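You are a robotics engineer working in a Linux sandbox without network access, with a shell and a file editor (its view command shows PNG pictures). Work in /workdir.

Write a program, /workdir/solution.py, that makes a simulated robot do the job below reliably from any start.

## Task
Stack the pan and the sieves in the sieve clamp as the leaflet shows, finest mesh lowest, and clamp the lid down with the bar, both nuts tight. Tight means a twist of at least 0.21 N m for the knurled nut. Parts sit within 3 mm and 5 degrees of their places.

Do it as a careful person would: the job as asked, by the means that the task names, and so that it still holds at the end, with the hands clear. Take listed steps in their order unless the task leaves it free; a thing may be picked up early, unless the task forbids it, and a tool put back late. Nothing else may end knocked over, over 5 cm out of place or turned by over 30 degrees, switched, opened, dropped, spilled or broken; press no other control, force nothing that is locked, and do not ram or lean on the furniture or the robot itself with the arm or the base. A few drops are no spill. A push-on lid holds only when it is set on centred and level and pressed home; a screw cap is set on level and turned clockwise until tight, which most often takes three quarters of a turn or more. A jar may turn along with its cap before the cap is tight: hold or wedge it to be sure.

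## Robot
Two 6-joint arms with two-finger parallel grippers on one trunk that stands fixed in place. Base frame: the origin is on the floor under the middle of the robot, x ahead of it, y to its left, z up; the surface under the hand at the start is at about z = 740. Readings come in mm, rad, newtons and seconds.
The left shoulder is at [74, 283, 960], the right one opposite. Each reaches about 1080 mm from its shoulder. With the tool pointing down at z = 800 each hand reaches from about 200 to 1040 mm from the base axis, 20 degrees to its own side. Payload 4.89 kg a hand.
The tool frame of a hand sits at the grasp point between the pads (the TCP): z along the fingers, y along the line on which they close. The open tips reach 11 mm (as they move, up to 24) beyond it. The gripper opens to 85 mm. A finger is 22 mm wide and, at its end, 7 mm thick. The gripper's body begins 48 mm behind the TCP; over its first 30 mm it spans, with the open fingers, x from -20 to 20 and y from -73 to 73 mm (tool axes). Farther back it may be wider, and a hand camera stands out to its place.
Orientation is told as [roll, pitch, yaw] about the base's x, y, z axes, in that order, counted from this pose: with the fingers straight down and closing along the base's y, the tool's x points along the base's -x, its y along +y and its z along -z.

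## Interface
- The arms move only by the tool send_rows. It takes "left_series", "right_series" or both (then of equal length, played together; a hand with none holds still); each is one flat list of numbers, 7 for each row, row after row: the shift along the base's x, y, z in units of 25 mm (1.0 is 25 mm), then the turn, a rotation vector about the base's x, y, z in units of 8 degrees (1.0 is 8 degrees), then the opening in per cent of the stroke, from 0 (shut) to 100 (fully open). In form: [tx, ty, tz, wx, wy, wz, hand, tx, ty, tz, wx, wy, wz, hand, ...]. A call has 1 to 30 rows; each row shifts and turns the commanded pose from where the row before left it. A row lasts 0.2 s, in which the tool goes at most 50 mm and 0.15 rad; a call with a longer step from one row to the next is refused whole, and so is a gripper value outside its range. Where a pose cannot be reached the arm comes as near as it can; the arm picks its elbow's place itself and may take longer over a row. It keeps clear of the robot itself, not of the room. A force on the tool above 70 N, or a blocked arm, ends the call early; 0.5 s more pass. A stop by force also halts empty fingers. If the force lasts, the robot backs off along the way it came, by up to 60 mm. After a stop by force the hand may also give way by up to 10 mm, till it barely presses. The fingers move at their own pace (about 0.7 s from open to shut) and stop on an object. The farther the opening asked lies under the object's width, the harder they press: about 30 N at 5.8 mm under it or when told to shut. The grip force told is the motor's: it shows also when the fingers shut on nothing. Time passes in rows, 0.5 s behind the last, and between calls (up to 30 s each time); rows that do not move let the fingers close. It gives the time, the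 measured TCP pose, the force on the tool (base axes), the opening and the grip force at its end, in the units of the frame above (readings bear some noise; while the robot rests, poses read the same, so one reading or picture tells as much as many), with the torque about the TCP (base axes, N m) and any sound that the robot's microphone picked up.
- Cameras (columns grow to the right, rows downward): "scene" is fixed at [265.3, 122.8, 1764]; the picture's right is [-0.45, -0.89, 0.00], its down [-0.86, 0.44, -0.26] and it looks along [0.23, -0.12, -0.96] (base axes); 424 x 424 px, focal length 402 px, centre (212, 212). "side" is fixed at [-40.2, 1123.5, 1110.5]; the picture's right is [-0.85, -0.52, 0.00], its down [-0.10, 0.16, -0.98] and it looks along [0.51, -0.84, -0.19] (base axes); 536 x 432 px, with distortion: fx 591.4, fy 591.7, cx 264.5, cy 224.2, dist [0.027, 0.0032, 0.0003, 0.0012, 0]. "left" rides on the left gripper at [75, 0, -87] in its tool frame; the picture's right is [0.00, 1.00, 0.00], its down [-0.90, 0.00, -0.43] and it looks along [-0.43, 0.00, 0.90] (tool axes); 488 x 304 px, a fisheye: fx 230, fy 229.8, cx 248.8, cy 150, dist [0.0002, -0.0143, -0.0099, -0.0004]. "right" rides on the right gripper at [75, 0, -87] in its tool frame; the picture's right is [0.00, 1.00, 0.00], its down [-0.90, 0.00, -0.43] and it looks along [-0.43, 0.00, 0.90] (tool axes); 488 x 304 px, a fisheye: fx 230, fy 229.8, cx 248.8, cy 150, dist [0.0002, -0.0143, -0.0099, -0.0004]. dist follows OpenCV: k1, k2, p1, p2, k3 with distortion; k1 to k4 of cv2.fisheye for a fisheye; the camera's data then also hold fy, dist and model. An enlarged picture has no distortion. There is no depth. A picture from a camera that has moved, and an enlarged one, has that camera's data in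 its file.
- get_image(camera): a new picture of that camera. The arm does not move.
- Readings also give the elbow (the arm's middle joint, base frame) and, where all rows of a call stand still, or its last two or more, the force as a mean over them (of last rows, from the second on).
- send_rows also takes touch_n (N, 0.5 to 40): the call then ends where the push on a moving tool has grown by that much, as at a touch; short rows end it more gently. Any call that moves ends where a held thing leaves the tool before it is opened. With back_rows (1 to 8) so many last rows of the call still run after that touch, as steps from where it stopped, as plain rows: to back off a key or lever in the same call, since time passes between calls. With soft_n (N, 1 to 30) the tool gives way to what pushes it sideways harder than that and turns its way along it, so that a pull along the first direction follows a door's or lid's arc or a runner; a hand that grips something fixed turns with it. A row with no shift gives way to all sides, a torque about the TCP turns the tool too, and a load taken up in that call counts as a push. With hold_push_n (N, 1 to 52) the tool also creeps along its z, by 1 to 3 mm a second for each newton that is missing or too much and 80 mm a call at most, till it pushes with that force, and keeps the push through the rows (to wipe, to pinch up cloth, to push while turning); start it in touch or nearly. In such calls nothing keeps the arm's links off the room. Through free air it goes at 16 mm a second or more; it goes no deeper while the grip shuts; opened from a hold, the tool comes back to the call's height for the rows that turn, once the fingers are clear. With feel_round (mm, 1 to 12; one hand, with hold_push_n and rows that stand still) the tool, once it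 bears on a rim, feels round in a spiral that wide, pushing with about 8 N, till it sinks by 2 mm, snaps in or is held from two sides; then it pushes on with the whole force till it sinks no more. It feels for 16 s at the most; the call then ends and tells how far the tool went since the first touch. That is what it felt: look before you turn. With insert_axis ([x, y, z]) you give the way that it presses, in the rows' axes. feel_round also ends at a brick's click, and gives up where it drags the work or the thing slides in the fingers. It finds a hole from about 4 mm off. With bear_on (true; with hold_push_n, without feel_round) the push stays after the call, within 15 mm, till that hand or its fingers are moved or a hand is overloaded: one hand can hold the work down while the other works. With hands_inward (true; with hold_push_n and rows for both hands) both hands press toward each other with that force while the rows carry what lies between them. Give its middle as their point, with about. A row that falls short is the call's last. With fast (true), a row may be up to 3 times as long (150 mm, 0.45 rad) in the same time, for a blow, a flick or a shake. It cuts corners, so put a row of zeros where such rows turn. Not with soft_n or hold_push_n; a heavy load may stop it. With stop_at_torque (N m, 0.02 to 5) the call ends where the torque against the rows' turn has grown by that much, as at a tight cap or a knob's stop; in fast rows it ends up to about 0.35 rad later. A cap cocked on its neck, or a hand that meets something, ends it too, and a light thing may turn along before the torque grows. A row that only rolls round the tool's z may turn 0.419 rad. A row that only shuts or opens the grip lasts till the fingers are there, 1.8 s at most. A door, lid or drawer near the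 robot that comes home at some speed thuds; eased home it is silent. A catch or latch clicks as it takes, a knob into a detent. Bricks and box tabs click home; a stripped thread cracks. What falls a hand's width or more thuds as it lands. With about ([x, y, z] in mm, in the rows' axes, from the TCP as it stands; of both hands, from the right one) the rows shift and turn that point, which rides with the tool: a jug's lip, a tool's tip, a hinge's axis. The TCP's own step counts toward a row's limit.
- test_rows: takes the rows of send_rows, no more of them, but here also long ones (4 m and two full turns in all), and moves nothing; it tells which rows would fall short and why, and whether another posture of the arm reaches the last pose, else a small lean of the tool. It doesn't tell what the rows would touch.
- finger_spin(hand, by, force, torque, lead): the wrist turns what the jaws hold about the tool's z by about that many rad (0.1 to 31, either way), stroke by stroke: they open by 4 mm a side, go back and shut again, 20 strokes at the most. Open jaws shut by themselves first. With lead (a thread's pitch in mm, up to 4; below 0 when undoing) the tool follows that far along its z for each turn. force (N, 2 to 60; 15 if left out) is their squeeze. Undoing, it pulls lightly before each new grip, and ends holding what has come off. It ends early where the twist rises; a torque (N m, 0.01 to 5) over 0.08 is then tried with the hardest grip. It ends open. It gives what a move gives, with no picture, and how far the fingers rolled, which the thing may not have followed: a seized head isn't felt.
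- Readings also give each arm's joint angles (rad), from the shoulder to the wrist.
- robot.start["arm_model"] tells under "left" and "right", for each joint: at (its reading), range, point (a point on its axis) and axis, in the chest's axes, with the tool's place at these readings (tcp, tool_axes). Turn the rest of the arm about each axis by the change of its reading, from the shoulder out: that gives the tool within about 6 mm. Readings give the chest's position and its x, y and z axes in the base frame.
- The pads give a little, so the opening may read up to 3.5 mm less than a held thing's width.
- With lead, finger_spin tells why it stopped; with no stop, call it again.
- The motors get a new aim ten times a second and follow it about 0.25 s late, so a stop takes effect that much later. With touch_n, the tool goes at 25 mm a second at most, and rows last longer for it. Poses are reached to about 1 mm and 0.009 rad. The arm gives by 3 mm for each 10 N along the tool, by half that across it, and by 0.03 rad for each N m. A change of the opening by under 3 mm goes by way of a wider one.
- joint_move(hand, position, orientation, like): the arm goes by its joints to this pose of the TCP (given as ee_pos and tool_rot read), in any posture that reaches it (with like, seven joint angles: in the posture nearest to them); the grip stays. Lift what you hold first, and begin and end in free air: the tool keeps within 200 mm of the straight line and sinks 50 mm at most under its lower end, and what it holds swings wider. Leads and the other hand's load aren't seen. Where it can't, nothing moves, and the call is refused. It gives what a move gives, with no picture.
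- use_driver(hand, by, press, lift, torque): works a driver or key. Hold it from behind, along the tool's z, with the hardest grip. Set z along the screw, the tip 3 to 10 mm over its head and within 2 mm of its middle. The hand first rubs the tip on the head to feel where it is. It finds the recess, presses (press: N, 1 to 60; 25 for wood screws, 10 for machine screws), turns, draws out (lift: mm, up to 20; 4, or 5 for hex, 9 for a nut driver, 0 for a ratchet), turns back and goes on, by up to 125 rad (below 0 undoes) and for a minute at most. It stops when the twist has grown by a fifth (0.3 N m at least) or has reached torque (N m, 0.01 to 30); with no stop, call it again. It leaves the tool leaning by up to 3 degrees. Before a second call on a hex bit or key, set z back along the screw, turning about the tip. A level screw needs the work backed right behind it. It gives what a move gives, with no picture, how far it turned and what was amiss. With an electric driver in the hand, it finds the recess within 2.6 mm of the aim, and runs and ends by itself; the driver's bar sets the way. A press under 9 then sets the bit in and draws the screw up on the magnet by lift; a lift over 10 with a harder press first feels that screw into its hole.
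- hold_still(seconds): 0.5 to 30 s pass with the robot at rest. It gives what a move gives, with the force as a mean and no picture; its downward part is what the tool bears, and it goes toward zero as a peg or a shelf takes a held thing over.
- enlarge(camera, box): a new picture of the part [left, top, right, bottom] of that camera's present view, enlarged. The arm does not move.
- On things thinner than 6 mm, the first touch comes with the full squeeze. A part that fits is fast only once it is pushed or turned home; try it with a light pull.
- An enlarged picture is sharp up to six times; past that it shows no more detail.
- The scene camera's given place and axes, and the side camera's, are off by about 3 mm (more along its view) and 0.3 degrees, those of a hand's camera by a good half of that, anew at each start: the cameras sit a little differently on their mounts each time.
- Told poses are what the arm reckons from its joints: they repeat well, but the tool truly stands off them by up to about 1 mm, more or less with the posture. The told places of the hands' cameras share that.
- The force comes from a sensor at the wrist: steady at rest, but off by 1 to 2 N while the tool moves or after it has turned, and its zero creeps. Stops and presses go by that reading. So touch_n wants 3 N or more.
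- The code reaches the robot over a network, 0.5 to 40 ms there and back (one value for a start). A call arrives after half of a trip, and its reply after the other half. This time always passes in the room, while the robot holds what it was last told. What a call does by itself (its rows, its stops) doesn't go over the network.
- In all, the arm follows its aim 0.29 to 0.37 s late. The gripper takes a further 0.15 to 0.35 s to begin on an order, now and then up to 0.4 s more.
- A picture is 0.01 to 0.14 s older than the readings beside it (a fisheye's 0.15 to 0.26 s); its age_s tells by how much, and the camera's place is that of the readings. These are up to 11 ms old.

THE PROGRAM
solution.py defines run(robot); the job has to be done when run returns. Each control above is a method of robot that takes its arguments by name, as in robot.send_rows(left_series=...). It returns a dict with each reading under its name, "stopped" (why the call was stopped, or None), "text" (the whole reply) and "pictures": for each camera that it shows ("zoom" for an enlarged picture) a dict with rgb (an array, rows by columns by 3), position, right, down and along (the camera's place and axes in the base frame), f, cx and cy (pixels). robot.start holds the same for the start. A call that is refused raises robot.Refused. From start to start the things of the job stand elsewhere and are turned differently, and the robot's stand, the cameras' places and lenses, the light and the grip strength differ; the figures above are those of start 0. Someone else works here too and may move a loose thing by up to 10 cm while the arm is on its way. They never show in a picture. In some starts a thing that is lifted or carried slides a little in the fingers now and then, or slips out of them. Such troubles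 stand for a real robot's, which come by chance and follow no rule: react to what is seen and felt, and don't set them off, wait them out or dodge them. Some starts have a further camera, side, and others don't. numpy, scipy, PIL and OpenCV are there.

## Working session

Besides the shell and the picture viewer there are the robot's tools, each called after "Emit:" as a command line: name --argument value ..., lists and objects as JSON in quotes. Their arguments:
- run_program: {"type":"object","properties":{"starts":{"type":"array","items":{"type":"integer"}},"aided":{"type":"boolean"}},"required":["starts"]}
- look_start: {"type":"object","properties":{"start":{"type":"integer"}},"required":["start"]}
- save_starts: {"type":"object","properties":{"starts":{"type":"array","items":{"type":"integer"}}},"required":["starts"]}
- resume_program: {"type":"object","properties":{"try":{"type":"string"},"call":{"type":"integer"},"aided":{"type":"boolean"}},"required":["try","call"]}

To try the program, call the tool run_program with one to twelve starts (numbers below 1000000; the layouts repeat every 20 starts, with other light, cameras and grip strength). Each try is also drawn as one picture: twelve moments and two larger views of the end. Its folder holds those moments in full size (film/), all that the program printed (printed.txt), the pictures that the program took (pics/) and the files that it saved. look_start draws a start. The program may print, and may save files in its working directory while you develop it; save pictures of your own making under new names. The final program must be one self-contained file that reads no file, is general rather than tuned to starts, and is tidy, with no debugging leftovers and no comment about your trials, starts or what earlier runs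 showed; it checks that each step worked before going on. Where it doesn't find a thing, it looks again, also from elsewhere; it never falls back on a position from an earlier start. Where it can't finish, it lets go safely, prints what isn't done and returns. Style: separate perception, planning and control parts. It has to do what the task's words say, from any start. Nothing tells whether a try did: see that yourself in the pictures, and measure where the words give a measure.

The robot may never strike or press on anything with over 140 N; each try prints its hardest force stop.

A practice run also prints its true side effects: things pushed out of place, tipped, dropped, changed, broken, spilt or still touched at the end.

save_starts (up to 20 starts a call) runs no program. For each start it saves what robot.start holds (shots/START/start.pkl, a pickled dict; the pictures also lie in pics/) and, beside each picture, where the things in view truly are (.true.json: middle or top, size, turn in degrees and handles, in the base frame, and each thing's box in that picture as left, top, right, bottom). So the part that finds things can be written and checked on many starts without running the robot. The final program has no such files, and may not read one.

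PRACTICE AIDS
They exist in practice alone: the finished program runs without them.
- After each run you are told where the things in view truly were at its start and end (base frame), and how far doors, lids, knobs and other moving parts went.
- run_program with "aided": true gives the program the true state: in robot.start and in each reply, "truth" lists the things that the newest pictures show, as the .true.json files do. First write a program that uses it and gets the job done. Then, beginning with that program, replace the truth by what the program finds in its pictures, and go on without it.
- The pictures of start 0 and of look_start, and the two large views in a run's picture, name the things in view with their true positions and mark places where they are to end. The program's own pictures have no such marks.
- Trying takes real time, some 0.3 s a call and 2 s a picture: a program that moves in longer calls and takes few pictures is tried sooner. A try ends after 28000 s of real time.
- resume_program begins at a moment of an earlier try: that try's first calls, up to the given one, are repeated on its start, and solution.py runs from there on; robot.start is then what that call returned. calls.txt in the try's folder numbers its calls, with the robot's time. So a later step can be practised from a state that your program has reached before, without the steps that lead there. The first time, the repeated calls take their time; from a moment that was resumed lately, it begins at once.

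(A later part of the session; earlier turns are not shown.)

```bash
cd /workdir && cat src/50_planning.py src/60_hand.py
```

```text
# ======================================================================================
# Planning
# ======================================================================================

class Bench:
    """What is known of the table, which stands in a corner of the room, and of the things on it."""

    def __init__(self, table):
        self.table = table
        self.leaflet = None
        self.frames = {}    # the loose things whose places are known
        self.stacked = []   # the parts that are in the clamp

    def seat(self, name):
        return self.frames["clamp"] @ SEATS[name]

    def loaded_clamp(self):
        """The clamp's shape with what is in it."""
        load = [replace(solid, z0=solid.z0 + SEATS[name].p[2], z1=solid.z1 + SEATS[name].p[2],
                        x=SEATS[name].p[0]) for name in self.stacked for solid in KINDS[name].shape.solids]
        return replace(CLAMP, solids=CLAMP.solids + load)

    def shape(self, name):
        return self.loaded_clamp() if name == "clamp" else KINDS[name].shape

    def blockers(self, but):
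        """The tall things that may hide others in a picture."""
        tall = [(LEAFLET, self.leaflet)] if self.leaflet else []
        if "clamp" in self.frames and but != "clamp":
            tall.append((self.loaded_clamp(), self.frames["clamp"]))
        return tall

    def obstacles(self, but=()):
        """(solid, frame, weight): a distance from the solid counts that many times."""
        far, side, _ = TABLE_HALF
        found = [(Solid((far, side), -40, 0), self.table, 8),
                 (Solid((500, 3000), -740, 2000, x=far + 490), self.table, 1),
                 (Solid((3000, 500), -740, 2000, y=-side - 497), self.table, 1)]
        if self.leaflet:
            found.append((LEAFLET_BULK, self.leaflet, 0.7))
        else:
            found.append((Solid((120, side), 0, 270, x=far - 120), self.table, 1))
        if "clamp" not in self.frames:
            found.append((Solid((far - 110, side), 0, 215, x=110), self.table, 1))
        for name, frame in self.frames.items():
            if name in TRAYS:
                floor, *rims = TRAY.solids
                found += [(floor, frame, 8)] + [(rim, frame, 1) for rim in rims]
            elif name not in but:
                found += [(solid, frame, 1) for solid in self.shape(name).solids]
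        return found

    def free_spots(self, kind):
        """Points of the bare table with room for a thing of this kind and the fingers round it."""
        room = kind.radius + 45
        axes = (np.arange(-half + room, half - room, 30) for half in TABLE_HALF[:2])
        spots = self.table.to_world([(x, y, 0) for x, y in itertools.product(*axes)])
        gaps = [solid.distance(frame.to_local(spots)) for solid, frame, _ in self.obstacles()[1:]]
        return spots[np.min(gaps, 0) > room]


def gripper_balls(opening):
    """Balls (x, y, z, radius) that fill the gripper, in its own frame."""
    tip, pad = -tip_reach(opening), opening / 2
    balls = [(0, 0, 85, 38), (0, 0, 125, 40), (0, 0, 165, 40), (0, 0, 205, 42),
             (-81, 0, 100, 22), (-52, 0, 110, 18), (38, 0, 100, 22)]
    for side in (-1, 1):
        balls += [(x, side * (pad + 3.5), tip + z, 3.5) for x, z in ((-7.5, 6), (0, 3.5), (7.5, 6))]
        balls += [(x, side * (pad + 6.5), tip + z, 7) for x in (-4.5, 4.5) for z in (13, 24, 35)]
        balls += [(0, side * (pad + 16), tip + 52, 15), (0, side * 60, 58, 16), (0, side * 55, 82, 18)]
        balls += [(x, side * (pad / 2 + 10), tip + 62, 13) for x in (-8, 8)]
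    return np.array(balls, float)


def load_balls(kind, hold):
    """Balls that stand for a held thing."""
    points = hold.to_world(kind.shape.edges(-UP * 1e4)[0][::4])
    return np.column_stack([points, np.full(len(points), 5.0)])


class Arm:
    """The kinematics of one arm, with its elbow up."""
    STRETCH_MARGIN, FOLD_LIMIT, ROLL_LIMIT = 8.0, 2.75, 2.95

    def __init__(self, model, chest):
        base, shoulder, _, elbow, first, second, _ = chest.to_world(model["point"])
        to_tcp, across = chest.to_world(model["tcp"]) - second, chest.R @ model["axis"][1]
        self.base = base
        self.shoulder_offset, self.forearm_offset, self.tool_offset = ([shoulder, first, second] - base) @ across
        self.upper = np.linalg.norm(np.cross(elbow - shoulder, across))
        self.fore = np.linalg.norm(np.cross(first - elbow, across))
        self.wrist = abs(to_tcp @ chest.R @ model["axis"][5])
        self.tool = np.sqrt(to_tcp @ to_tcp - self.wrist ** 2)

    def azimuth(self, wrists):
        d = wrists - self.base
        reach = np.maximum(np.hypot(d[..., 0], d[..., 1]), abs(self.tool_offset))
        return np.arctan2(d[..., 1], d[..., 0]) - np.arcsin(self.tool_offset / reach)

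    def unwound_yaw(self, pose):
        """The pose's yaw, in the turn in which the wrist's roll can take it."""
        azimuth = self.azimuth(pose.raised(self.tool).p)
        return azimuth + wrap(pose.yaw - azimuth)

    def posture(self, p, R):
        """For each of many poses, whether it can be reached, and balls that fill the arm there."""
        wrist = p + self.tool * R[:, :, 2]
        azimuth = self.azimuth(wrist)
        radial = np.stack([np.cos(azimuth), np.sin(azimuth), 0 * azimuth], 1)
        across = np.cross(UP, radial)
        outward = unit(np.cross(across, R[:, :, 2]))
        second = wrist - self.wrist * outward
        first = second + (self.forearm_offset - self.tool_offset) * across
        out, up = ((first - self.base) * radial).sum(1), first[:, 2] - self.base[2]
        span = np.hypot(out, up)
        fold = np.arccos(np.clip((span ** 2 - self.upper ** 2 - self.fore ** 2) / (2 * self.upper * self.fore), -1, 1))
        lift = np.arctan2(up, out) + np.arctan2(self.fore * np.sin(fold), self.upper + self.fore * np.cos(fold))
        link = self.upper * (np.cos(lift)[:, None] * radial + np.sin(lift)[:, None] * UP)
        elbow = self.base + link + self.forearm_offset * across
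        roll = np.arctan2((R[:, :, 1] * outward).sum(1), (R[:, :, 0] * outward).sum(1))
        reachable = ((span < self.upper + self.fore - self.STRETCH_MARGIN) & (fold < self.FOLD_LIMIT)
                     & (np.abs(roll) < self.ROLL_LIMIT) & (out > 40))
        outboard = -np.sign(self.tool_offset) * across
        balls = [(elbow + (first - elbow) * share, 45) for share in np.linspace(0.15, 0.9, 6)]
        balls += [(elbow + 5 * outboard, 62), (first + 10 * outboard, 45), ((first + second) / 2, 45),
                  (second - 15 * outward, 48), (second + 45 * outward, 45), (wrist + 12 * R[:, :, 2], 48)]
        return reachable, np.stack([np.column_stack([c, np.full(len(p), r)]) for c, r in balls], 1)

    def sweep(self, start, goal, stride=15.0, swing=0.15):
        """Positions and orientations along the way from one pose to another, both included."""
        a, b = (np.array([*pose.p, *lean_to(pose.axis)[:2], self.unwound_yaw(pose)]) for pose in (start, goal))
        count = int(max(np.linalg.norm((b - a)[:3]) / stride, np.linalg.norm((b - a)[3:]) / swing)) + 2
        way = np.linspace(a, b, count)
        return way[:, :3], turn(way[:, 3:] * [1, 1, 0]) @ turn(way[:, 3:] * UP)


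class Planner:
    """Judges poses and ways for one arm, with the gripper and its load given as balls."""
    AMPLE = 30.0

    def __init__(self, arm, body, obstacles):
        self.arm, self.body, self.obstacles = arm, body, obstacles

    def clearances(self, p, R):
        """The room round the arm at each pose, up to what is ample; far below zero out of reach."""
        reachable, arm = self.arm.posture(p, R)
        if not reachable.all():
            return np.where(reachable, 0.0, -1e3)
        centres = np.concatenate([p[:, None] + self.body[:, :3] @ R.transpose(0, 2, 1), arm[..., :3]], 1)
        radii = np.concatenate([self.body[:, 3], arm[0, :, 3]])
        middles = centres.mean(0)
        extents = np.linalg.norm(centres - middles, axis=2).max(0) + radii
        room = np.full(len(p), self.AMPLE)
        for solid, frame, weight in self.obstacles:
            near = (solid.distance(frame.to_local(middles)) - extents) * weight < self.AMPLE
            if near.any():
                gaps = solid.distance(frame.to_local(centres[:, near])) - radii[near]
                room = np.minimum(room, weight * gaps.min(1))
        return room

    def clearance(self, start, goal=None):
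        """The least room at a pose, or on the straight way between two."""
        return self.clearances(*self.arm.sweep(start, goal or start)).min()

    def detours(self, pose):
        """Poses over this one, and drawn in toward the arm's base, by which it may be left or reached."""
        inward = unit((self.arm.base - pose.p) * [1, 1, 0])
        heights = [pose.p[2]] + [z for z in TABLE_Z + np.array([120, 190, 265, 320]) if z > pose.p[2] + 20]
        poses = [pose.shifted(UP * (z - pose.p[2]) + inward * pull) for z in heights for pull in (0, 90, 220)]
        return poses + [Frame.upright(*(pose.p + inward * 150), pose.yaw)] * bool(pose.tilt > 0.1)

    def route(self, start, goal):
        """The corners of a short and roomy way from start to goal, or None."""
        least = min(4.0, self.clearance(start) - 1, self.clearance(goal) - 1)
        if self.clearance(goal) < 0:
            return None

        def cost(a, b):
            room = self.clearances(*self.arm.sweep(a, b))
            if room.min() < max(least, -100):
                return np.inf
            return np.linalg.norm(b.p - a.p) + 0.5 * ((self.AMPLE - room[1:]) ** 2).sum() * (a is not b)

        exits = [(cost(start, via) if i else 0, via) for i, via in enumerate(self.detours(start))]
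        entries = [(cost(via, goal) if i else 0, via) for i, via in enumerate(self.detours(goal))]
        pairs = [(out + into, np.linalg.norm(b.p - a.p), a, b) for out, a in exits for into, b in entries]
        best, corners = np.inf, None
        for ends, distance, a, b in sorted(pairs, key=lambda pair: pair[0] + pair[1]):
            if ends + distance >= best:
                break
            total = ends + cost(a, b)
            if total < best:
                best, corners = total, [a, b, goal]
        return corners


APPROACH = 45.0   # the straight way in to a grasp or down to the table


def grasp_holds(kind, lean):
    """The frames that a thing may have in the hand, the hand leaning about the pads' line."""
    depth = kind.grip_depth - 6 * abs(np.sin(lean))
    grasp = Frame(-UP * depth, turn([0, lean, 0])).raised(tip_reach(kind.width))
    yaws = (0, np.pi) if kind.period else np.arange(36) * 10 * DEG
    return [grasp.inverse().spun(yaw) for yaw in yaws]


def entry_over(bench, name, pose):
    """The pose over a placing pose at which the part clears the rods."""
    gap = 35 if name in NUTS else 14
    return pose.shifted(UP * (ROD_HEIGHT + gap + KINDS[name].height - SEATS[name].p[2]))


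def best_placing(bench, arm, name, hold):
    """(clearance, pose) of the hand that puts a part, held like this, on its seat; None if it can't."""
    kind = KINDS[name]
    if hold.tilt > (2.5 if name in NUTS else 16) * DEG:
        return None
    body = np.vstack([gripper_balls(kind.width), gripper_balls(kind.opening)])
    obstacles = bench.obstacles(but=[name, "clamp"])
    if kind is SIEVE_KIND:
        obstacles += [(solid, bench.frames["clamp"], 1) for solid in RODS]
    planner = Planner(arm, body, obstacles)
    options = []
    for yaw in (0, np.pi) if kind in (SIEVE_KIND, BAR_KIND) else np.arange(8) * np.pi / 4:
        pose = bench.seat(name).spun(yaw) @ hold.inverse()
        room = planner.clearance(entry_over(bench, name, pose), pose)
        twist = abs(arm.unwound_yaw(pose) - arm.azimuth(pose.p))
        if room > 6:
            options.append((room - twist, pose))
    return max(options, key=lambda option: option[0], default=None)


def best_grasp(bench, arm, name, avoid=()):
    """(merit, hold) of the arm's best grasp of a loose part, or None.

    A grasp from which the part can go straight to its seat is worth more than any other.
    Grasps within 25 degrees of the poses to avoid are passed over.
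    """
    kind, frame = KINDS[name], bench.frames[name]
    obstacles = bench.obstacles(but=[name])
    opened, shut = (Planner(arm, gripper_balls(opening), obstacles) for opening in (kind.opening, kind.width))
    for lean in np.array([0, 10, 20, 30]) * DEG:
        options = []
        for hold in grasp_holds(kind, lean) + grasp_holds(kind, -lean) * bool(lean):
            pose = frame @ hold.inverse()
            if any(abs(wrap(pose.yaw - other.yaw, np.pi)) < 25 * DEG for other in avoid):
                continue
            room = opened.clearance(pose.raised(APPROACH), pose)
            if room > 1 and shut.clearance(pose, pose.shifted(UP * APPROACH)) > 0:
                twist = abs(arm.unwound_yaw(pose) - arm.azimuth(pose.p))
                merit = 3 * min(room, 12) - twist
                placing = best_placing(bench, arm, name, hold) if room > 2.5 else None
                options.append((merit + (50 + min(placing[0], 20) if placing else 0), hold))
        if options:
            merit, hold = max(options, key=lambda option: option[0])
            return merit - 100 * lean, hold
    return None


def viewpoint(bench, arm, point):
    """A roomy pose from which the hand's camera looks obliquely at this point, or None."""
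    planner = Planner(arm, gripper_balls(FULL_OPENING), bench.obstacles())
    options = []
    for height, back, twist in itertools.product((100, 170, 240), (70, 130), np.arange(-3, 4) * 0.7):
        yaw = arm.azimuth(point) + twist
        pose = Frame.upright(*(point + UP * height - back * heading(yaw)), yaw)
        eye = pose.to_world(CAMERA_PLACE)
        hidden = sum(shape.hides(frame.to_local(point + ring(40, 0, 12)), frame.to_local(eye), 0).mean()
                     for shape, frame in bench.blockers(but=None))
        room = planner.clearance(pose)
        if room > 8 and back < height + 20:
            options.append((room - 0.1 * (height + back) - 2 * abs(twist) - 100 * hidden, pose))
    return max(options, key=lambda option: option[0], default=(0, None))[1]


def resting_pose(bench, arm, name, hold, arms):
    """The pose in which the hand sets a held part on the bare table, where it can be taken up well."""
    kind = KINDS[name]
    obstacles = bench.obstacles(but=[name])
    planner = Planner(arm, gripper_balls(kind.opening), obstacles)
    spots = bench.free_spots(kind)
    handy = bench.frames["clamp"].p - [180, 0, 0] if "clamp" in bench.frames else bench.table.p
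    for spot in sorted(spots, key=lambda spot: np.linalg.norm(spot - handy)):
        upright = Frame.upright(*(spot + UP * 120))
        if all(Planner(other, gripper_balls(FULL_OPENING), obstacles).clearance(upright) > 20 for other in arms):
            for twist in (0, 0.8, -0.8, 1.6, -1.6):
                yaw = arm.azimuth(spot) + twist + hold.yaw
                pose = Frame.upright(*(spot + UP * kind.height), yaw) @ hold.inverse()
                if planner.clearance(pose.shifted(UP * APPROACH), pose) > 3:
                    return pose
    return None


# ======================================================================================
# Control: one hand
# ======================================================================================

class Setback(Exception):
    """A step did not work; it may be tried again."""


class Hand:
    """Moves one arm and takes its camera's pictures."""
    SETTLING_ROWS = 3

    def __init__(self, robot, side):
        start = robot.start
        self.robot, self.side, self.reading = robot, side, start
        chest = Frame(np.array(start["chest position"]), np.array(start["chest axes"]).T)
        self.arm = Arm(start["arm_model"][side], chest)
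        self.rest = Frame.upright(250, 500, 900, -np.pi / 2) if side == "left" else Frame.upright(250, -286, 900, np.pi / 2)
        self.lens = View(start["pictures"][side])
        self.lens.camera = self.pose.inverse() @ self.lens.camera
        self.opening = FULL_OPENING
        self.load = None    # the name of the held part
        self.hold = None    # its frame in the hand

    @property
    def pose(self):
        angles = self.reading[self.side + "_tool_rot"]
        return Frame(np.array(self.reading[self.side + "_ee_pos"]), Rotation.from_euler("xyz", angles).as_matrix())

    @property
    def width(self):
        return self.reading[self.side + "_width"]

    def body(self):
        balls = gripper_balls(self.width)
        return np.vstack([balls, load_balls(KINDS[self.load], self.hold)]) if self.load else balls

    def send(self, steps, **options):
        """Run steps of [shift, turn] as rows. Returns why the robot stopped early, if it did."""
        grip = 100 * self.opening / FULL_OPENING
        rows = [[*(step[:3] / 25), *(step[3:] / (8 * DEG)), grip] for step in steps]
        for first in range(0, len(rows), 30):
            series = [float(value) for row in rows[first:first + 30] for value in row]
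            self.reading = self.robot.send_rows(**{self.side + "_series": series}, **options)
            if self.load and self.width < KINDS[self.load].width - 6:
                name, self.load = self.load, None
                raise Setback(f"the {name} left the fingers")
            if self.reading["stopped"]:
                return self.reading["stopped"]
        return None

    def go(self, *corners, stride=40.0):
        """Go through these poses in straight lines, and come to rest at the last."""
        steps = []
        for start, goal in zip((self.pose, *corners), corners):
            p, R = self.arm.sweep(start, goal, stride, 0.13)
            turns = Rotation.from_matrix(R[1:] @ R[:-1].transpose(0, 2, 1)).as_rotvec()
            steps += [*np.hstack([np.diff(p, axis=0), turns]), np.zeros(6)]
        stopped = self.send(steps + [np.zeros(6)] * self.SETTLING_ROWS)
        if stopped:
            raise Setback(f"the {self.side} arm was stopped: {stopped}")

    def travel(self, goal, obstacles):
        """Go to a pose by a way that keeps off the obstacles."""
        for _ in range(3):
            corners = Planner(self.arm, self.body(), obstacles).route(self.pose, goal)
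            if corners is None:
                raise Setback(f"the {self.side} arm has no free way")
            self.go(*corners)
            if self.is_at(goal):
                return
        raise Setback(f"the {self.side} arm fell short")

    def is_at(self, pose):
        error = pose.inverse() @ self.pose
        return np.linalg.norm(error.p) < 4 and Rotation.from_matrix(error.R).magnitude() < 0.03

    def feel(self, shift, force):
        """Move slowly by this shift. Returns whether a touch ended the move."""
        count = int(np.linalg.norm(shift) / 4) + 1
        return bool(self.send([np.append(shift / count, [0, 0, 0])] * count + [np.zeros(6)], touch_n=force))

    def press(self, force, **options):
        self.send([np.zeros(6)] * 5, hold_push_n=force, **options)

    def set_opening(self, opening):
        self.opening, self.load = opening, None
        self.send([np.zeros(6)])

    def picture(self, box):
        reply = self.robot.enlarge(camera=self.side, box=[int(side) for side in box])
        return reply["pictures"]["zoom"]

    def look(self, points, radius, blockers=()):
        """An enlarged view of everything within this radius of the points."""
        around = np.reshape(points, (-1, 1, 3)) + radius * np.vstack([ring(1, 0, 12), UP, -UP])
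        uv = self.lens.project(self.pose.to_local(around.reshape(-1, 3)))
        half = np.clip(np.ptp(uv, axis=0).max() / 2, 41, self.lens.size.min() / 2 - 1)
        middle = np.clip((uv.min(0) + uv.max(0)) / 2, half, self.lens.size - half)
        blockers = [*blockers, (gripper_shape(self.width), self.pose)]
        return View(self.picture([*(middle - half), *(middle + half)]), self.pose @ self.lens.camera, blockers)

    def calibrate(self):
        """Find how the camera sits on the hand from how the open fingers appear in its picture."""
        self.set_opening(FULL_OPENING)
        view = self.look(self.pose.raised(20).p, 55)
        view.blockers = []
        fit = fit_shape(OPEN_FINGERS, self.pose, [view], leeway(xy=4, z=6, tilt=0.006, yaw=0.006))
        if fit.good(0.7):
            self.lens.camera = fit.frame.inverse() @ view.camera
        return fit.good(0.7)

    def spin(self, angle, torque=None):
        """Screw down what is between the fingers. Returns how far they rolled, and whether it is tight."""
        self.load, rolled = None, 0.0
        options = {"torque": torque} if torque else {}
        while angle - rolled > 0.3:
            self.reading = self.robot.finger_spin(hand=self.side, by=float(min(angle - rolled, 30)),
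                                                  lead=THREAD_PITCH, **options)
            self.opening, stopped = self.width, self.reading["stopped"] or ""
            rolled += self.reading.get("fingers rolled", 0.0)
            if "twist" in stopped:
                return rolled, True
            if stopped or self.reading.get("fingers rolled", 0.0) < 0.05:
                raise Setback(f"the nut could not be turned: {stopped}")
        return rolled, False
```

```bash
cd /workdir && cat src/70_job.py ex/hooks.py build.sh dev.py truth.py
```

```text
# ======================================================================================
# Control: the job
# ======================================================================================

ATTEMPTS = 6
TIGHTENING_TORQUE = 0.32


class Job:
    def __init__(self, robot):
        self.robot = robot
        self.hands = [Hand(robot, side) for side in ("left", "right")]
        self.calibrated = [hand for hand in self.hands if hand.calibrate()]
        self.bench = Bench(find_table([View(robot.start["pictures"][camera]) for camera in ("scene", "left", "right")]))
        self.survey_due = True
        self.failed_grasps = []
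        self.tight = False

    # ---- Moving about ----

    def bring(self, hand, goal, but=()):
        """Take a hand to a pose, with the other one out of the way."""
        for other in self.hands:
            if other is not hand:
                self.park(other)
        hand.travel(goal, self.bench.obstacles(but))

    def park(self, hand):
        if not hand.is_at(hand.rest):
            hand.travel(hand.rest, self.bench.obstacles())

    # ---- Finding things ----

    def survey(self):
        """Find all loose things anew, by the scene camera with the arms out of its way."""
        bench = self.bench
        for hand in self.hands:
            self.park(hand)
        whole = View(self.robot.get_image(camera="scene")["pictures"]["scene"])
        bench.leaflet = find_leaflet(whole, bench.table) or bench.leaflet
        tile = whole.size // 3 + 8
        corners = itertools.product(*(np.linspace(0, room, 3).astype(int) for room in whole.size - tile))
        views = [View(self.robot.enlarge(camera="scene", box=[int(v) for v in (*corner, *(corner + tile))])["pictures"]["zoom"])
                 for corner in corners]
        bench.frames = {}
        self.take_in(views)
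        self.survey_due = False

    def missing(self):
        elsewhere = [*self.bench.frames, *self.bench.stacked, *(hand.load for hand in self.hands)]
        return [name for name in KINDS if name not in elsewhere]

    def take_in(self, views):
        """Note where the views show things whose places are not known, the clamp first."""
        bench, own = self.bench, [list(view.blockers) for view in views]
        for names in (["clamp"], list(KINDS)):
            for view, blockers in zip(views, own):
                view.blockers = blockers + bench.blockers(but=None)
            taken = [frame.p for name, frame in bench.frames.items() if name not in TRAYS]
            bench.frames.update(find_things([name for name in self.missing() if name in names], views, bench.table, taken))

    def search_table(self, name):
        """Look for a thing that the scene camera does not show, from over the table."""
        for x, y in itertools.product((-260, -20), (-400, -130, 130, 400)):
            pose = Frame.upright(*self.bench.table.to_world([x, y, 290]))
            for hand in self.hands[::1 if pose.p[1] > 0 else -1]:
                if Planner(hand.arm, hand.body(), self.bench.obstacles()).clearance(pose) > 15:
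                    self.bring(hand, pose)
                    self.take_in([hand.look(pose.p + [70, 0, -290], 280)])
                    break
            if name in self.bench.frames:
                return
        raise Setback(f"the {name} is nowhere to be seen")

    def ensure_known(self, name):
        if self.survey_due:
            self.survey()
        for wanted in ("clamp", name):
            if wanted in self.missing():
                self.search_table(wanted)

    def refit(self, name, views, spread):
        """Find a thing near where it is thought to be. Returns whether it is there."""
        bench = self.bench
        fit = fit_shape(bench.shape(name), bench.frames[name], views, spread)
        there = fit.good() and has_colour(name, fit.frame, views)
        if there:
            bench.frames[name] = fit.frame
        return there

    def not_there(self, name):
        self.survey_due = True
        return Setback(f"the {name} is not where it was")

    def inspect(self, hand, name):
        """Measure a loose part, and what stands round it, from near by."""
        bench, kind = self.bench, KINDS[name]
        pose = viewpoint(bench, hand.arm, bench.frames[name].p)
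        if pose is None:
            raise Setback(f"the {name} cannot be looked at")
        self.bring(hand, pose)
        if hand not in self.calibrated and hand.calibrate():
            self.calibrated.append(hand)
        view = hand.look(bench.frames[name].p, kind.radius + 60, bench.blockers(but=name))
        if not self.refit(name, [view], leeway(xy=16, z=9, tilt=0.1 if kind.height > 20 else 0.3, yaw=0.1 * bool(kind.period))):
            raise self.not_there(name)
        if kind is SIEVE_KIND:
            bench.frames[name] = turned_to_labels(bench.frames[name], view) or bench.frames[name]
        return view

    # ---- Picking up and setting down ----

    def choose_grasp(self, name):
        """The hand that can best take a part, and how the part will then lie in it."""
        options = []
        for hand in self.hands:
            grasp = best_grasp(self.bench, hand.arm, name, self.failed_grasps)
            if grasp:
                options.append((grasp[0] + 8 * (not hand.is_at(hand.rest)), hand, grasp[1]))
        if not options:
            raise Setback(f"there is no room for the fingers round the {name}")
        return max(options, key=lambda option: option[0])[1:]

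    def pick(self, name):
        """Take up a loose part and measure how it lies in the hand. Returns that hand."""
        bench, kind = self.bench, KINDS[name]
        self.ensure_known(name)
        hand, _ = self.choose_grasp(name)
        self.inspect(hand, name)
        hand, hold = self.choose_grasp(name)
        hand.set_opening(kind.opening)
        self.bring(hand, (bench.frames[name] @ hold.inverse()).raised(APPROACH))
        view = hand.look(bench.frames[name].p, kind.radius + 8, bench.blockers(but=name))
        if not self.refit(name, [view], leeway(xy=3, z=2, tilt=0.03, yaw=0.03 * bool(kind.period))):
            raise self.not_there(name)

        grasp = bench.frames[name] @ hold.inverse()
        hand.go(grasp.raised(APPROACH - 10))
        if hand.feel(grasp.p - hand.pose.p, 5) and np.linalg.norm(grasp.p - hand.pose.p) > 2:
            self.failed_grasps.append(grasp)
            raise Setback(f"the fingers met something on the way to the {name}")
        hand.set_opening(0)
        if abs(hand.width - kind.width) > 4.5:
            raise Setback(f"the fingers did not close on the {name}")
        hand.load, hand.hold = name, hold
        del bench.frames[name]
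        self.failed_grasps = []
        hand.go(hand.pose.shifted(UP * 35), stride=12)
        self.measure_hold(hand)
        return hand

    def measure_hold(self, hand, view=None):
        """Find how the held part lies in the hand now."""
        kind, expected = KINDS[hand.load], hand.pose @ hand.hold
        view = view or hand.look(expected.p, kind.radius + 6)
        for spread in (leeway(xy=3, z=2.5, tilt=0.05), leeway(xy=10, z=10, tilt=0.35)):
            spread[5] = 0.03 * bool(kind.period)
            fit = fit_shape(kind.shape, expected, [view], spread)
            if fit.good(0.6):
                frame = fit.frame if kind is not SIEVE_KIND else turned_to_labels(fit.frame, view) or fit.frame
                hand.hold = hand.pose.inverse() @ frame
                return
        raise Setback(f"the {hand.load} cannot be made out in the hand")

    def release(self, hand):
        """Open the fingers round the held part and draw them up clear of it."""
        hand.set_opening(KINDS[hand.load].opening)
        hand.go(hand.pose.raised(APPROACH), stride=15)

    def set_aside(self, hand):
        """Set the held part on the bare table, from where it can be taken up better."""
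        bench, name = self.bench, hand.load
        pose = resting_pose(bench, hand.arm, name, hand.hold, [other.arm for other in self.hands])
        if pose is None:
            raise Setback(f"there is no free place for the {name}")
        self.bring(hand, pose.shifted(UP * APPROACH))
        hand.feel(-UP * (APPROACH + 8), 4)
        if hand.pose.p[2] > pose.p[2] + 10:
            self.survey_due = True
            raise Setback(f"something lies where the {name} was to be set down")
        bench.frames[name] = pose @ hand.hold
        self.release(hand)

    # ---- Putting parts into the clamp ----

    def check_clamp(self, hand):
        """Measure the clamp from above."""
        bench = self.bench
        held = [(KINDS[hand.load].shape, hand.pose @ hand.hold)] if hand.load else []
        view = hand.look(bench.frames["clamp"].p, 115, held)
        if not self.refit("clamp", [view], leeway(xy=14, yaw=0.06)):
            raise self.not_there("clamp")

    def placing(self, hand):
        option = best_placing(self.bench, hand.arm, hand.load, hand.hold)
        if option is None:
            raise Setback(f"the {hand.load} cannot be put in as it is held")
        return option[1]

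    def sight_seat(self, hand):
        """The held part's seat and the hand's hold of it, both from one picture."""
        bench, name = self.bench, hand.load
        seat, kind = bench.seat(name), KINDS[name]
        if name in NUTS:
            shape, mark, radius = ROD_TIP, seat.raised(ROD_HEIGHT - SEATS[name].p[2]), 12
        elif name in ("pan", "bar"):
            shape, mark, radius = bench.loaded_clamp(), bench.frames["clamp"], 90
        else:
            shape, mark, radius = SIEVE, bench.seat(bench.stacked[-1]), 40
        points = np.vstack([mark.p + ring(radius, 0, 8), (hand.pose @ hand.hold).p + ring(kind.radius - 6, 0, 8)])
        view = hand.look(points, 8)
        self.measure_hold(hand, view)
        view.blockers.append((kind.shape, hand.pose @ hand.hold))
        fit = fit_shape(shape, mark, [view], leeway(xy=3, yaw=0.01 * (name == "bar")))
        if not fit.good(0.45, 15):
            raise Setback(f"the seat of the {name} cannot be made out")
        bench.frames["clamp"] = fit.frame @ mark.inverse() @ bench.frames["clamp"]

    def insert(self, hand):
        """Put the held part on its seat, still holding it."""
        bench, name = self.bench, hand.load
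        self.bring(hand, entry_over(bench, name, self.placing(hand)))
        self.check_clamp(hand)
        entry = entry_over(bench, name, self.placing(hand))
        drop = ROD_HEIGHT - BAR_TOP + 12 if name == "bar" else NEST_DEPTH
        for _ in range(3):
            over = self.placing(hand).shifted(UP * (drop + 33))
            hand.go(*([entry, over] if hand.pose.p[2] > over.p[2] + 10 else [over]))
            self.sight_seat(hand)
            pose = self.placing(hand)
            hand.go(pose.shifted(UP * (drop + 3)), stride=15)
            hand.feel(-UP * (drop + 5), 5)
            hand.press(8)
            if hand.pose.p[2] - pose.p[2] > 1.8:
                hand.press(8, feel_round=2.5)
            if hand.pose.p[2] - pose.p[2] < 1.8:
                return
            hand.go(hand.pose.shifted(UP * (drop + 6)), stride=12)
        raise Setback(f"the {name} does not go down on its seat")

    def check_seated(self, hand, name):
        """Look whether a part that was let go sits where it should; if it doesn't, it is loose again."""
        bench, kind = self.bench, KINDS[name]
        seat = bench.seat(name)
        fit = fit_shape(kind.shape, seat, [hand.look(seat.p, kind.radius + 8)],
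                        leeway(xy=5, z=6, tilt=0.12, yaw=0.03 * bool(kind.period)))
        error = seat.inverse() @ fit.frame
        if not fit.good(0.45):
            raise self.not_there(name)
        if np.linalg.norm(error.p) > 2.5 or error.tilt > 3.5 * DEG:
            bench.frames[name] = fit.frame
            raise Setback(f"the {name} sits askew")

    def install(self, name):
        hand = next((hand for hand in self.hands if hand.load == name), None)
        self.ensure_known(name)
        for _ in range(3):
            hand = hand or self.pick(name)
            if best_placing(self.bench, hand.arm, name, hand.hold):
                break
            self.set_aside(hand)
            hand = None
        else:
            raise Setback(f"the {name} could not be taken in a way that suits its seat")
        self.insert(hand)
        if name in NUTS:
            self.run_down(hand, name)
        else:
            self.release(hand)
            self.check_seated(hand, name)
        self.bench.stacked.append(name)

    # ---- The nuts ----

    def nut_gap(self, hand, name):
        """From over a nut on its rod, measure how far it is from the bar."""
        seat = self.bench.seat(name)
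        middle = seat.raised((NUT_DOWN - SEATS[name].p[2]) / 2)
        view = hand.look(middle.p, 32)
        fit = fit_shape(NUT, middle, [view], leeway(xy=3, z=7, tilt=0.02))
        if not fit.good():
            raise self.not_there(name)
        return self.bench.frames["clamp"].to_local(fit.frame.p)[2] - NUT_DOWN

    def run_down(self, hand, name):
        """Screw a nut from the rod's tip to just over the bar."""
        travel = SEATS[name].p[2] - NUT_DOWN
        hand.spin((travel - 0.8) / THREAD_PITCH * 2 * np.pi)
        hand.go(hand.pose.raised(APPROACH), stride=15)
        self.nut_gap(hand, name)

    def tighten(self, name):
        bench = self.bench
        hold = grasp_holds(NUT_KIND, 0.0)[0]
        options = [(best_placing(bench, hand.arm, name, hold), hand) for hand in self.hands]
        options = [(placing[0] + 20 * (not hand.is_at(hand.rest)), placing[1], hand) for placing, hand in options if placing]
        _, pose, hand = max(options, key=lambda option: option[0])
        hand.set_opening(NUT_KIND.opening)
        self.bring(hand, pose.raised(APPROACH - 8))
        view = hand.look(bench.seat(name).p, 32)
        fit = fit_shape(NUT, bench.seat(name).raised(-7), [view], leeway(xy=4, z=4))
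        if not fit.good():
            raise self.not_there(name)
        grasp = fit.frame @ (bench.seat(name).inverse() @ pose)
        hand.go(grasp.raised(20))
        hand.feel(grasp.p - hand.pose.p, 5)
        _, tight = hand.spin(25, TIGHTENING_TORQUE)
        hand.go(hand.pose.raised(APPROACH), stride=15)
        self.nut_gap(hand, name)

    # ---- The whole ----

    def recover(self):
        """After a setback, get the hands free of whatever they touch."""
        for hand in self.hands:
            if not hand.is_at(hand.rest):
                if not hand.load:
                    hand.set_opening(min(max(hand.width, 30) + 10, FULL_OPENING))
                hand.go(hand.pose.shifted(UP * 25), stride=12)
        self.survey_due |= any(name in PARTS for name in self.missing())

    def persist(self, step, name):
        """Do a step, and do it again after a setback."""
        for _ in range(ATTEMPTS):
            try:
                return step(name)
            except Setback as setback:
                print(f"{name}: {setback}")
                self.recover()
        raise Setback(f"gave up on the {name}")

    def work(self):
        for name in PARTS:
            self.persist(self.install, name)
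        for name in (*NUTS[::-1], NUTS[1]):
            self.persist(self.tighten, name)
        self.tight = True
        for hand in self.hands:
            self.park(hand)


def run(robot):
    Job(robot).work()


# ---------------- dev hooks ----------------
import pickle as _pk, time as _tm, traceback as _tb, sys as _sys
np.set_printoptions(precision=1, suppress=True, linewidth=220)
_LOG=[]; _PICS=[]; _ST={}
_fit0=fit_shape; _init0=View.__init__
def _name(shape): return next((k for k,v in globals().items() if v is shape),'CLAMP+')
def _init(self,picture,camera=None,blockers=()):
    _init0(self,picture,camera,blockers); self.idx=len(_PICS)
    _PICS.append({k:picture[k] for k in picture if k in('rgb','position','right','down','along','f','fy','cx','cy','model','dist')})
View.__init__=_init
def _pl(f): return (f.p.copy(),f.R.copy())
def fit_shape(shape,frame,views,spread,tries=2):
    t=_tm.time(); r=_fit0(shape,frame,views,spread,tries); who=_sys._getframe(1).f_code.co_name
    if who not in('find_things','<listcomp>'):
        who+='<'+_sys._getframe(2).f_code.co_name
        _LOG.append(dict(who=who,shape=_name(shape),stacked=list(_ST['job'].bench.stacked) if hasattr(_ST.get('job'),'bench') else [],frame=_pl(frame),spread=spread.copy(),fit=_pl(r.frame),support=r.support,count=r.count,
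            views=[(v.idx,_pl(v.camera),[(_name(s),[dict(vars(x)) for x in s.solids],_pl(f)) for s,f in v.blockers]) for v in views]))
        print(f'  fit#{len(_LOG)-1} {who} {_name(shape)} p{r.frame.p} d{r.frame.p-frame.p} tilt {r.frame.tilt/DEG:.1f} yaw {r.frame.yaw/DEG:.1f} sup {r.support:.2f}/{r.count} {_tm.time()-t:.1f}s')
    return r
def _wrap(cls,n,after=None):
    f=getattr(cls,n)
    def g(self,*a,**k):
        if after is None: print(f'{n}',*[getattr(x,'side',x) for x in a if isinstance(x,(str,Hand))],'real %.0f'%(_tm.time()-_ST['t0']))
        if cls is Job: _ST['job']=self
        r=f(self,*a,**k)
        if after: after(self,a,k,r)
        return r
    setattr(cls,n,g)
def _st(h):
    R=h.reading; return f"{h.side[0]} {h.pose.p} yaw {h.pose.yaw/DEG:.0f} tilt {h.pose.tilt/DEG:.1f} F{R[h.side+'_wrist_force']} w {h.width} t {R['time_s']} {(R['stopped'] or '')[:70]} {R.get('heard','')}"
for _n in ('survey','search_table','pick','set_aside','insert','install','tighten','recover','drag'):
    if hasattr(Job,_n): _wrap(Job,_n)
_wrap(Job,'take_in',lambda s,a,k,r:print('  known',{n[:6]:f.p[:2].round().tolist() for n,f in s.bench.frames.items()},'missing',s.missing()))
_wrap(Job,'measure_hold',lambda s,a,k,r:print('  hold',a[0].hold.p,'tilt %.1f yaw %.1f'%(a[0].hold.tilt/DEG,a[0].hold.yaw/DEG)))
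_wrap(Job,'nut_gap',lambda s,a,k,r:print('  gap',r))
_wrap(Hand,'go',lambda s,a,k,r:print('    go',len(a),_st(s),'err',np.round(s.pose.p-a[-1].p,1)))
_wrap(Hand,'feel',lambda s,a,k,r:print('    feel',_st(s)))
_wrap(Hand,'press',lambda s,a,k,r:print('    press',k,_st(s),s.reading['text'][:300] if k else ''))
_wrap(Hand,'set_opening',lambda s,a,k,r:print('    open',a[0],_st(s)))
_wrap(Hand,'spin',lambda s,a,k,r:print('    spin',a,r,_st(s)))
_run0=run
def run(robot):
    _ST['t0']=_tm.time()
    try: _run0(robot)
    except Exception: print(_tb.format_exc())
    finally:
        _pk.dump((_LOG,_PICS),open('log.pkl','wb')); print('END real %.0f cpu %.0f'%(_tm.time()-_ST['t0'],_tm.process_time())); print('.\n'*12)
#!/bin/bash
# build.sh [dev]
cd /workdir; cat src/*.py > solution.py; [ "$1" = dev ] && cat ex/hooks.py >> solution.py; python3 -m py_compile solution.py && wc -l solution.py
import glob,pickle,sys,time
src=''.join(open(f).read() for f in sorted(glob.glob('/workdir/src/*.py')))
open('/workdir/v/_all.py','w').write(src)
exec(compile(src,'/workdir/v/_all.py','exec'))
sys.path.insert(0,'/workdir')
from sheet import sheet
from truth import truth
np.set_printoptions(precision=2,suppress=True,linewidth=200)
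def overlay(view,items,k=2,gamma=0.8):
    im=cv2.resize((255*(view.rgb/255.)**gamma).astype('u1'),None,fx=k,fy=k,interpolation=cv2.INTER_CUBIC)
    for shape,frame in items:
        P,n=view.edges(shape,frame)
        for u in view.project(P): cv2.circle(im,tuple(int(round(((c+.5)*k-.5)*4)) for c in u),5,(255,0,255),-1,cv2.LINE_AA,2)
    return im
def toolframe(read,h): return Frame(np.array(read[h+"_ee_pos"]),Rotation.from_euler("xyz",read[h+"_tool_rot"]).as_matrix())
def load(s): return pickle.load(open(sorted(glob.glob(f'/workdir/runs/*_start{s}'))[-1]+'/shots.pkl','rb'))
import json,glob,pickle
def truth(s):
    out={}
    for f in sorted(glob.glob(f'shots/{s}/pics/*.true.json')):
        for t in json.load(open(f))['things']:
            n=t['name']
            if n=='knurled nut':
                n='nut1' if ('nut1' not in out or out['nut1']['centre']==t['centre']) else 'nut2'
            out.setdefault(n,t)
    return out
if __name__=='__main__':
  for s in range(20):
    T=truth(s); d=pickle.load(open(f'shots/{s}/start.pkl','rb'))
    print(s,' | '.join(f"{n.replace('sieve','').replace('clamp','c').strip()[:6]} {int(t['centre'][0])},{int(t['centre'][1])},{int(t['centre'][2])}"+(f" y{t['yaw']:.0f}" if 'clamp' in n or 'tray' in n else '')+(f" T{t['tilt']}" if t['tilt'] else '') for n,t in T.items()))
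    print('    L',d['left_ee_pos'],d['left_tool_rot'],'R',d['right_ee_pos'],d['right_tool_rot'],'chest',d['chest position'],d['chest axes'][0],list(d['pictures']))
```

```bash
cd /workdir && ls runs/014_start120 && head -60 runs/014_start120/printed.txt | cut -c1-220; cat sheet.py
```

```text
calls.txt
film
film.png
log.pkl
pics
printed.txt
solution.py
    open 85.0 l [ 610.7  453.5 1005.8] yaw 0 tilt 0.0 F[0.0, 0.2, -0.1] w 85.3 t 1.6  
  fit#0 calibrate<__init__ OPEN_FINGERS p[ 611.3  453.2 1003.3] d[ 0.6 -0.3 -2.5] tilt 0.0 yaw -0.1 sup 1.00/230 0.2s
    open 85.0 r [ 554.1  -85.7 1072.8] yaw 0 tilt 0.0 F[-0.1, -0.4, 0.0] w 85.3 t 2.7  
  fit#1 calibrate<__init__ OPEN_FINGERS p[ 553.3  -86.4 1074.6] d[-0.8 -0.7  1.8] tilt 0.3 yaw 0.2 sup 0.99/230 0.2s
install pan real 3
survey real 3
    go 3 l [249.6 499.9 900.5] yaw -90 tilt 0.3 F[1.4, -1.4, 0.0] w 85.3 t 8.9   err [-0.4 -0.1  0.5]
    go 3 r [ 250.3 -285.2  899.9] yaw 90 tilt 0.1 F[0.6, -1.4, 3.4] w 85.3 t 13.8   err [ 0.3  0.8 -0.1]
  fit#2 find_leaflet<survey LEAFLET p[878.9  83.9 745.9] d[ 5.9 35.9  3.9] tilt 60.0 yaw 2.7 sup 0.94/309 0.4s
  known {'clamp': [546.0, 61.0], 'pan': [649.0, -151.0], 'purple': [767.0, 246.0], 'blue s': [533.0, 227.0], 'green ': [773.0, -189.0], 'yellow': [658.0, 250.0], 'orange': [538.0, 385.0], 'red si': [705.0, 76.0], 'lid': 
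pick pan real 22
    go 3 l [ 591.1 -110.5  869.4] yaw -35 tilt 0.3 F[-0.3, -0.9, 0.9] w 85.3 t 32.5   err [ 0.   1.1 -0.6]
  fit#3 refit<inspect SIEVE p[ 645.4 -145.9  771.1] d[-3.3  5.5  1.1] tilt 0.4 yaw 0.0 sup 0.96/201 0.2s
    open 85 l [ 591.1 -110.5  869.4] yaw -35 tilt 0.3 F[-0.3, -1.0, 1.4] w 85.3 t 34.0  
    go 3 l [ 645.6 -145.9  815.8] yaw -44 tilt 0.3 F[0.0, -0.8, 0.2] w 85.3 t 36.9   err [ 0.4 -0.3  0.2]
  fit#4 refit<pick SIEVE p[ 645.4 -146.1  772.1] d[ 0.  -0.2  1. ] tilt 0.2 yaw -83.9 sup 0.98/196 0.2s
    go 1 l [ 645.4 -145.9  806.7] yaw -44 tilt 0.5 F[0.0, -0.8, 0.7] w 85.3 t 38.8   err [0.1 0.3 0.1]
    feel l [ 645.  -146.1  771.4] yaw -44 tilt 0.6 F[0.1, 0.0, 0.0] w 85.3 t 41.5  
    open 0 l [ 644.9 -146.2  771.5] yaw -44 tilt 0.6 F[0.1, 0.2, 0.0] w 75.9 t 43.8  
    go 1 l [ 644.8 -146.2  806.9] yaw -44 tilt 0.6 F[0.1, 0.4, -0.6] w 75.9 t 45.9   err [-0.1  0.   0.4]
  fit#5 measure_hold<g SIEVE p[ 645.3 -146.5  806.9] d[ 0.6 -0.3 -0.5] tilt 0.4 yaw -84.0 sup 0.98/135 0.1s
  hold [ 0.6  0.2 -0. ] tilt 0.5 yaw -99.8
set_aside left real 38
    go 3 l [359.   54.7 813.2] yaw -34 tilt 0.5 F[0.4, 0.2, -1.1] w 75.9 t 51.8   err [0.6 0.5 0.2]
    feel l [359.7  53.8 767.2] yaw -34 tilt 0.5 F[-0.1, -0.1, 0.7] w 75.9 t 55.2 stopped in row 14 (left hand): the force on the tool changed by as muc 
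    open 85 l [359.2  54.5 767. ] yaw -34 tilt 0.5 F[-0.4, -0.1, 0.6] w 85.3 t 56.5  
    go 1 l [358.8  53.5 812.1] yaw -34 tilt 0.5 F[-1.1, -0.3, 0.7] w 85.3 t 58.6   err [-0.5 -0.6  0.1]
pick pan real 45
    go 3 l [301.7  93.5 868.1] yaw -34 tilt 0.1 F[0.0, -0.4, -0.5] w 85.3 t 61.9   err [0.5 0.1 0.1]
  fit#6 refit<inspect SIEVE p[359.5  54.5 766.7] d[ 0.5  0.5 -1.3] tilt 0.4 yaw -134.1 sup 0.95/202 0.1s
    open 85 l [301.7  93.5 868.1] yaw -34 tilt 0.1 F[0.3, -0.3, -0.6] w 85.3 t 63.4  
    go 3 l [359.1  54.9 811. ] yaw -25 tilt 0.6 F[-1.4, 0.6, 0.8] w 85.3 t 66.3   err [-0.2  0.2 -0.2]
  fit#7 refit<pick SIEVE p[359.3  54.5 767.4] d[-0.3 -0.   0.7] tilt 0.4 yaw -74.8 sup 0.97/196 0.2s
    go 1 l [358.7  54.1 802.1] yaw -25 tilt 0.6 F[-0.7, 0.7, 0.4] w 85.3 t 68.2   err [-0.3 -0.4  0.2]
    feel l [359.9  54.3 766.7] yaw -25 tilt 0.6 F[1.0, -0.4, 0.8] w 85.3 t 70.9  
    open 0 l [360.   54.3 766.9] yaw -25 tilt 0.7 F[0.9, -0.4, 0.6] w 75.9 t 72.8  
    go 1 l [359.7  54.7 801.5] yaw -25 tilt 0.7 F[-0.2, -0.4, -1.3] w 75.9 t 74.9   err [-0.3  0.4 -0.4]
  fit#8 measure_hold<g SIEVE p[359.6  54.9 801.7] d[-0.1  0.2 -0.3] tilt 0.6 yaw -74.8 sup 0.96/135 0.1s
  hold [-0.2  0.1  0.2] tilt 0.2 yaw -90.0
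set_aside left real 56
    go 3 l [359.   53.7 813.4] yaw -34 tilt 0.2 F[0.3, 0.0, -1.4] w 75.9 t 77.8   err [-0.1 -0.1  0.6]
    feel l [359.7  53.3 766.8] yaw -34 tilt 0.3 F[0.3, 0.0, 2.2] w 75.9 t 81.2 stopped in row 14 (left hand): the force on the tool changed by as muc 
    open 85 l [359.7  53.4 766.8] yaw -34 tilt 0.3 F[-0.3, -0.2, 1.5] w 85.3 t 82.5  
    go 1 l [359.2  53.4 811.9] yaw -34 tilt 0.3 F[0.6, -0.8, 0.7] w 85.3 t 84.8   err [-0.4  0.2  0.1]
pick pan real 62
    go 3 l [301.5  93.5 867.3] yaw -34 tilt 0.3 F[0.8, -1.0, 1.1] w 85.3 t 88.2   err [ 0.3  0.1 -0.7]
  fit#9 refit<inspect SIEVE p[359.   53.6 766.8] d[-0.  -0.4 -1.2] tilt 0.5 yaw -124.2 sup 0.97/202 0.2s
    open 85 l [301.4  93.5 867.3] yaw -34 tilt 0.3 F[1.0, -0.8, 0.8] w 85.3 t 89.7  
    go 3 l [358.   54.  811.6] yaw -34 tilt 0.5 F[-0.3, 0.3, 0.9] w 85.3 t 92.6   err [-0.7  0.2  0.3]
  fit#10 refit<pick SIEVE p[359.   53.7 767.3] d[-0.   0.1  0.5] tilt 0.1 yaw -84.1 sup 0.98/196 0.2s
    go 1 l [359.4  53.7 802.4] yaw -34 tilt 0.5 F[0.1, -0.7, 1.1] w 85.3 t 94.5   err [ 0.5 -0.1  0.6]
    feel l [359.4  54.  766.2] yaw -34 tilt 0.5 F[-0.6, -0.1, 0.3] w 85.3 t 97.2  
    open 0 l [359.4  54.1 766.4] yaw -34 tilt 0.5 F[-0.2, 0.1, 0.0] w 75.9 t 99.1  
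    go 1 l [359.4  53.8 800.9] yaw -34 tilt 0.5 F[0.0, 0.5, -1.1] w 75.9 t 101.2   err [ 0.  -0.3 -0.5]
  fit#11 measure_hold<g SIEVE p[359.4  53.8 801.4] d[-0. -0.  0.] tilt 0.7 yaw -84.1 sup 0.99/132 0.1s
  hold [-0.  -0.   0.5] tilt 0.3 yaw -90.6
set_aside left real 72
    go 3 l [359.8  53.9 813.2] yaw -34 tilt 0.7 F[-0.9, -0.5, -1.1] w 75.9 t 103.9   err [ 0.8 -0.1  0.7]
    feel l [359.6  54.  766.8] yaw -34 tilt 0.7 F[0.5, 0.0, 1.8] w 75.9 t 107.3 stopped in row 14 (left hand): the force on the tool changed by as muc 
    open 85 l [359.5  54.1 766.8] yaw -34 tilt 0.7 F[-0.6, -0.1, 0.8] w 85.3 t 108.6  
import sys,pickle,cv2,numpy as np
def sheet(ims,out,cols=3,size=520,labels=None):
    t=[]
    for i,im in enumerate(ims):
        h,w=im.shape[:2]; k=size/max(h,w); im=cv2.resize(im,(int(w*k),int(h*k)),interpolation=cv2.INTER_CUBIC if k>1 else cv2.INTER_AREA)
        c=np.zeros((size,size,3),np.uint8); c[:im.shape[0],:im.shape[1]]=im
        if labels: cv2.putText(c,str(labels[i]),(4,16),0,0.55,(255,0,255),2)
        t.append(c)
    while len(t)%cols: t.append(np.zeros_like(t[0]))
    cv2.imwrite(out,np.vstack([np.hstack(t[i:i+cols]) for i in range(0,len(t),cols)])[:,:,::-1])
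if __name__=='__main__':
    S=pickle.load(open(sys.argv[1]+'/shots.pkl','rb')); idx=eval(sys.argv[2]) if len(sys.argv)>2 else range(len(S))
    sheet([S[i]['rgb'] for i in idx],'v/a.png',int(sys.argv[3]) if len(sys.argv)>3 else 3,int(sys.argv[4]) if len(sys.argv)>4 else 520,[f"{i} {S[i]['tag']}" for i in idx])
```

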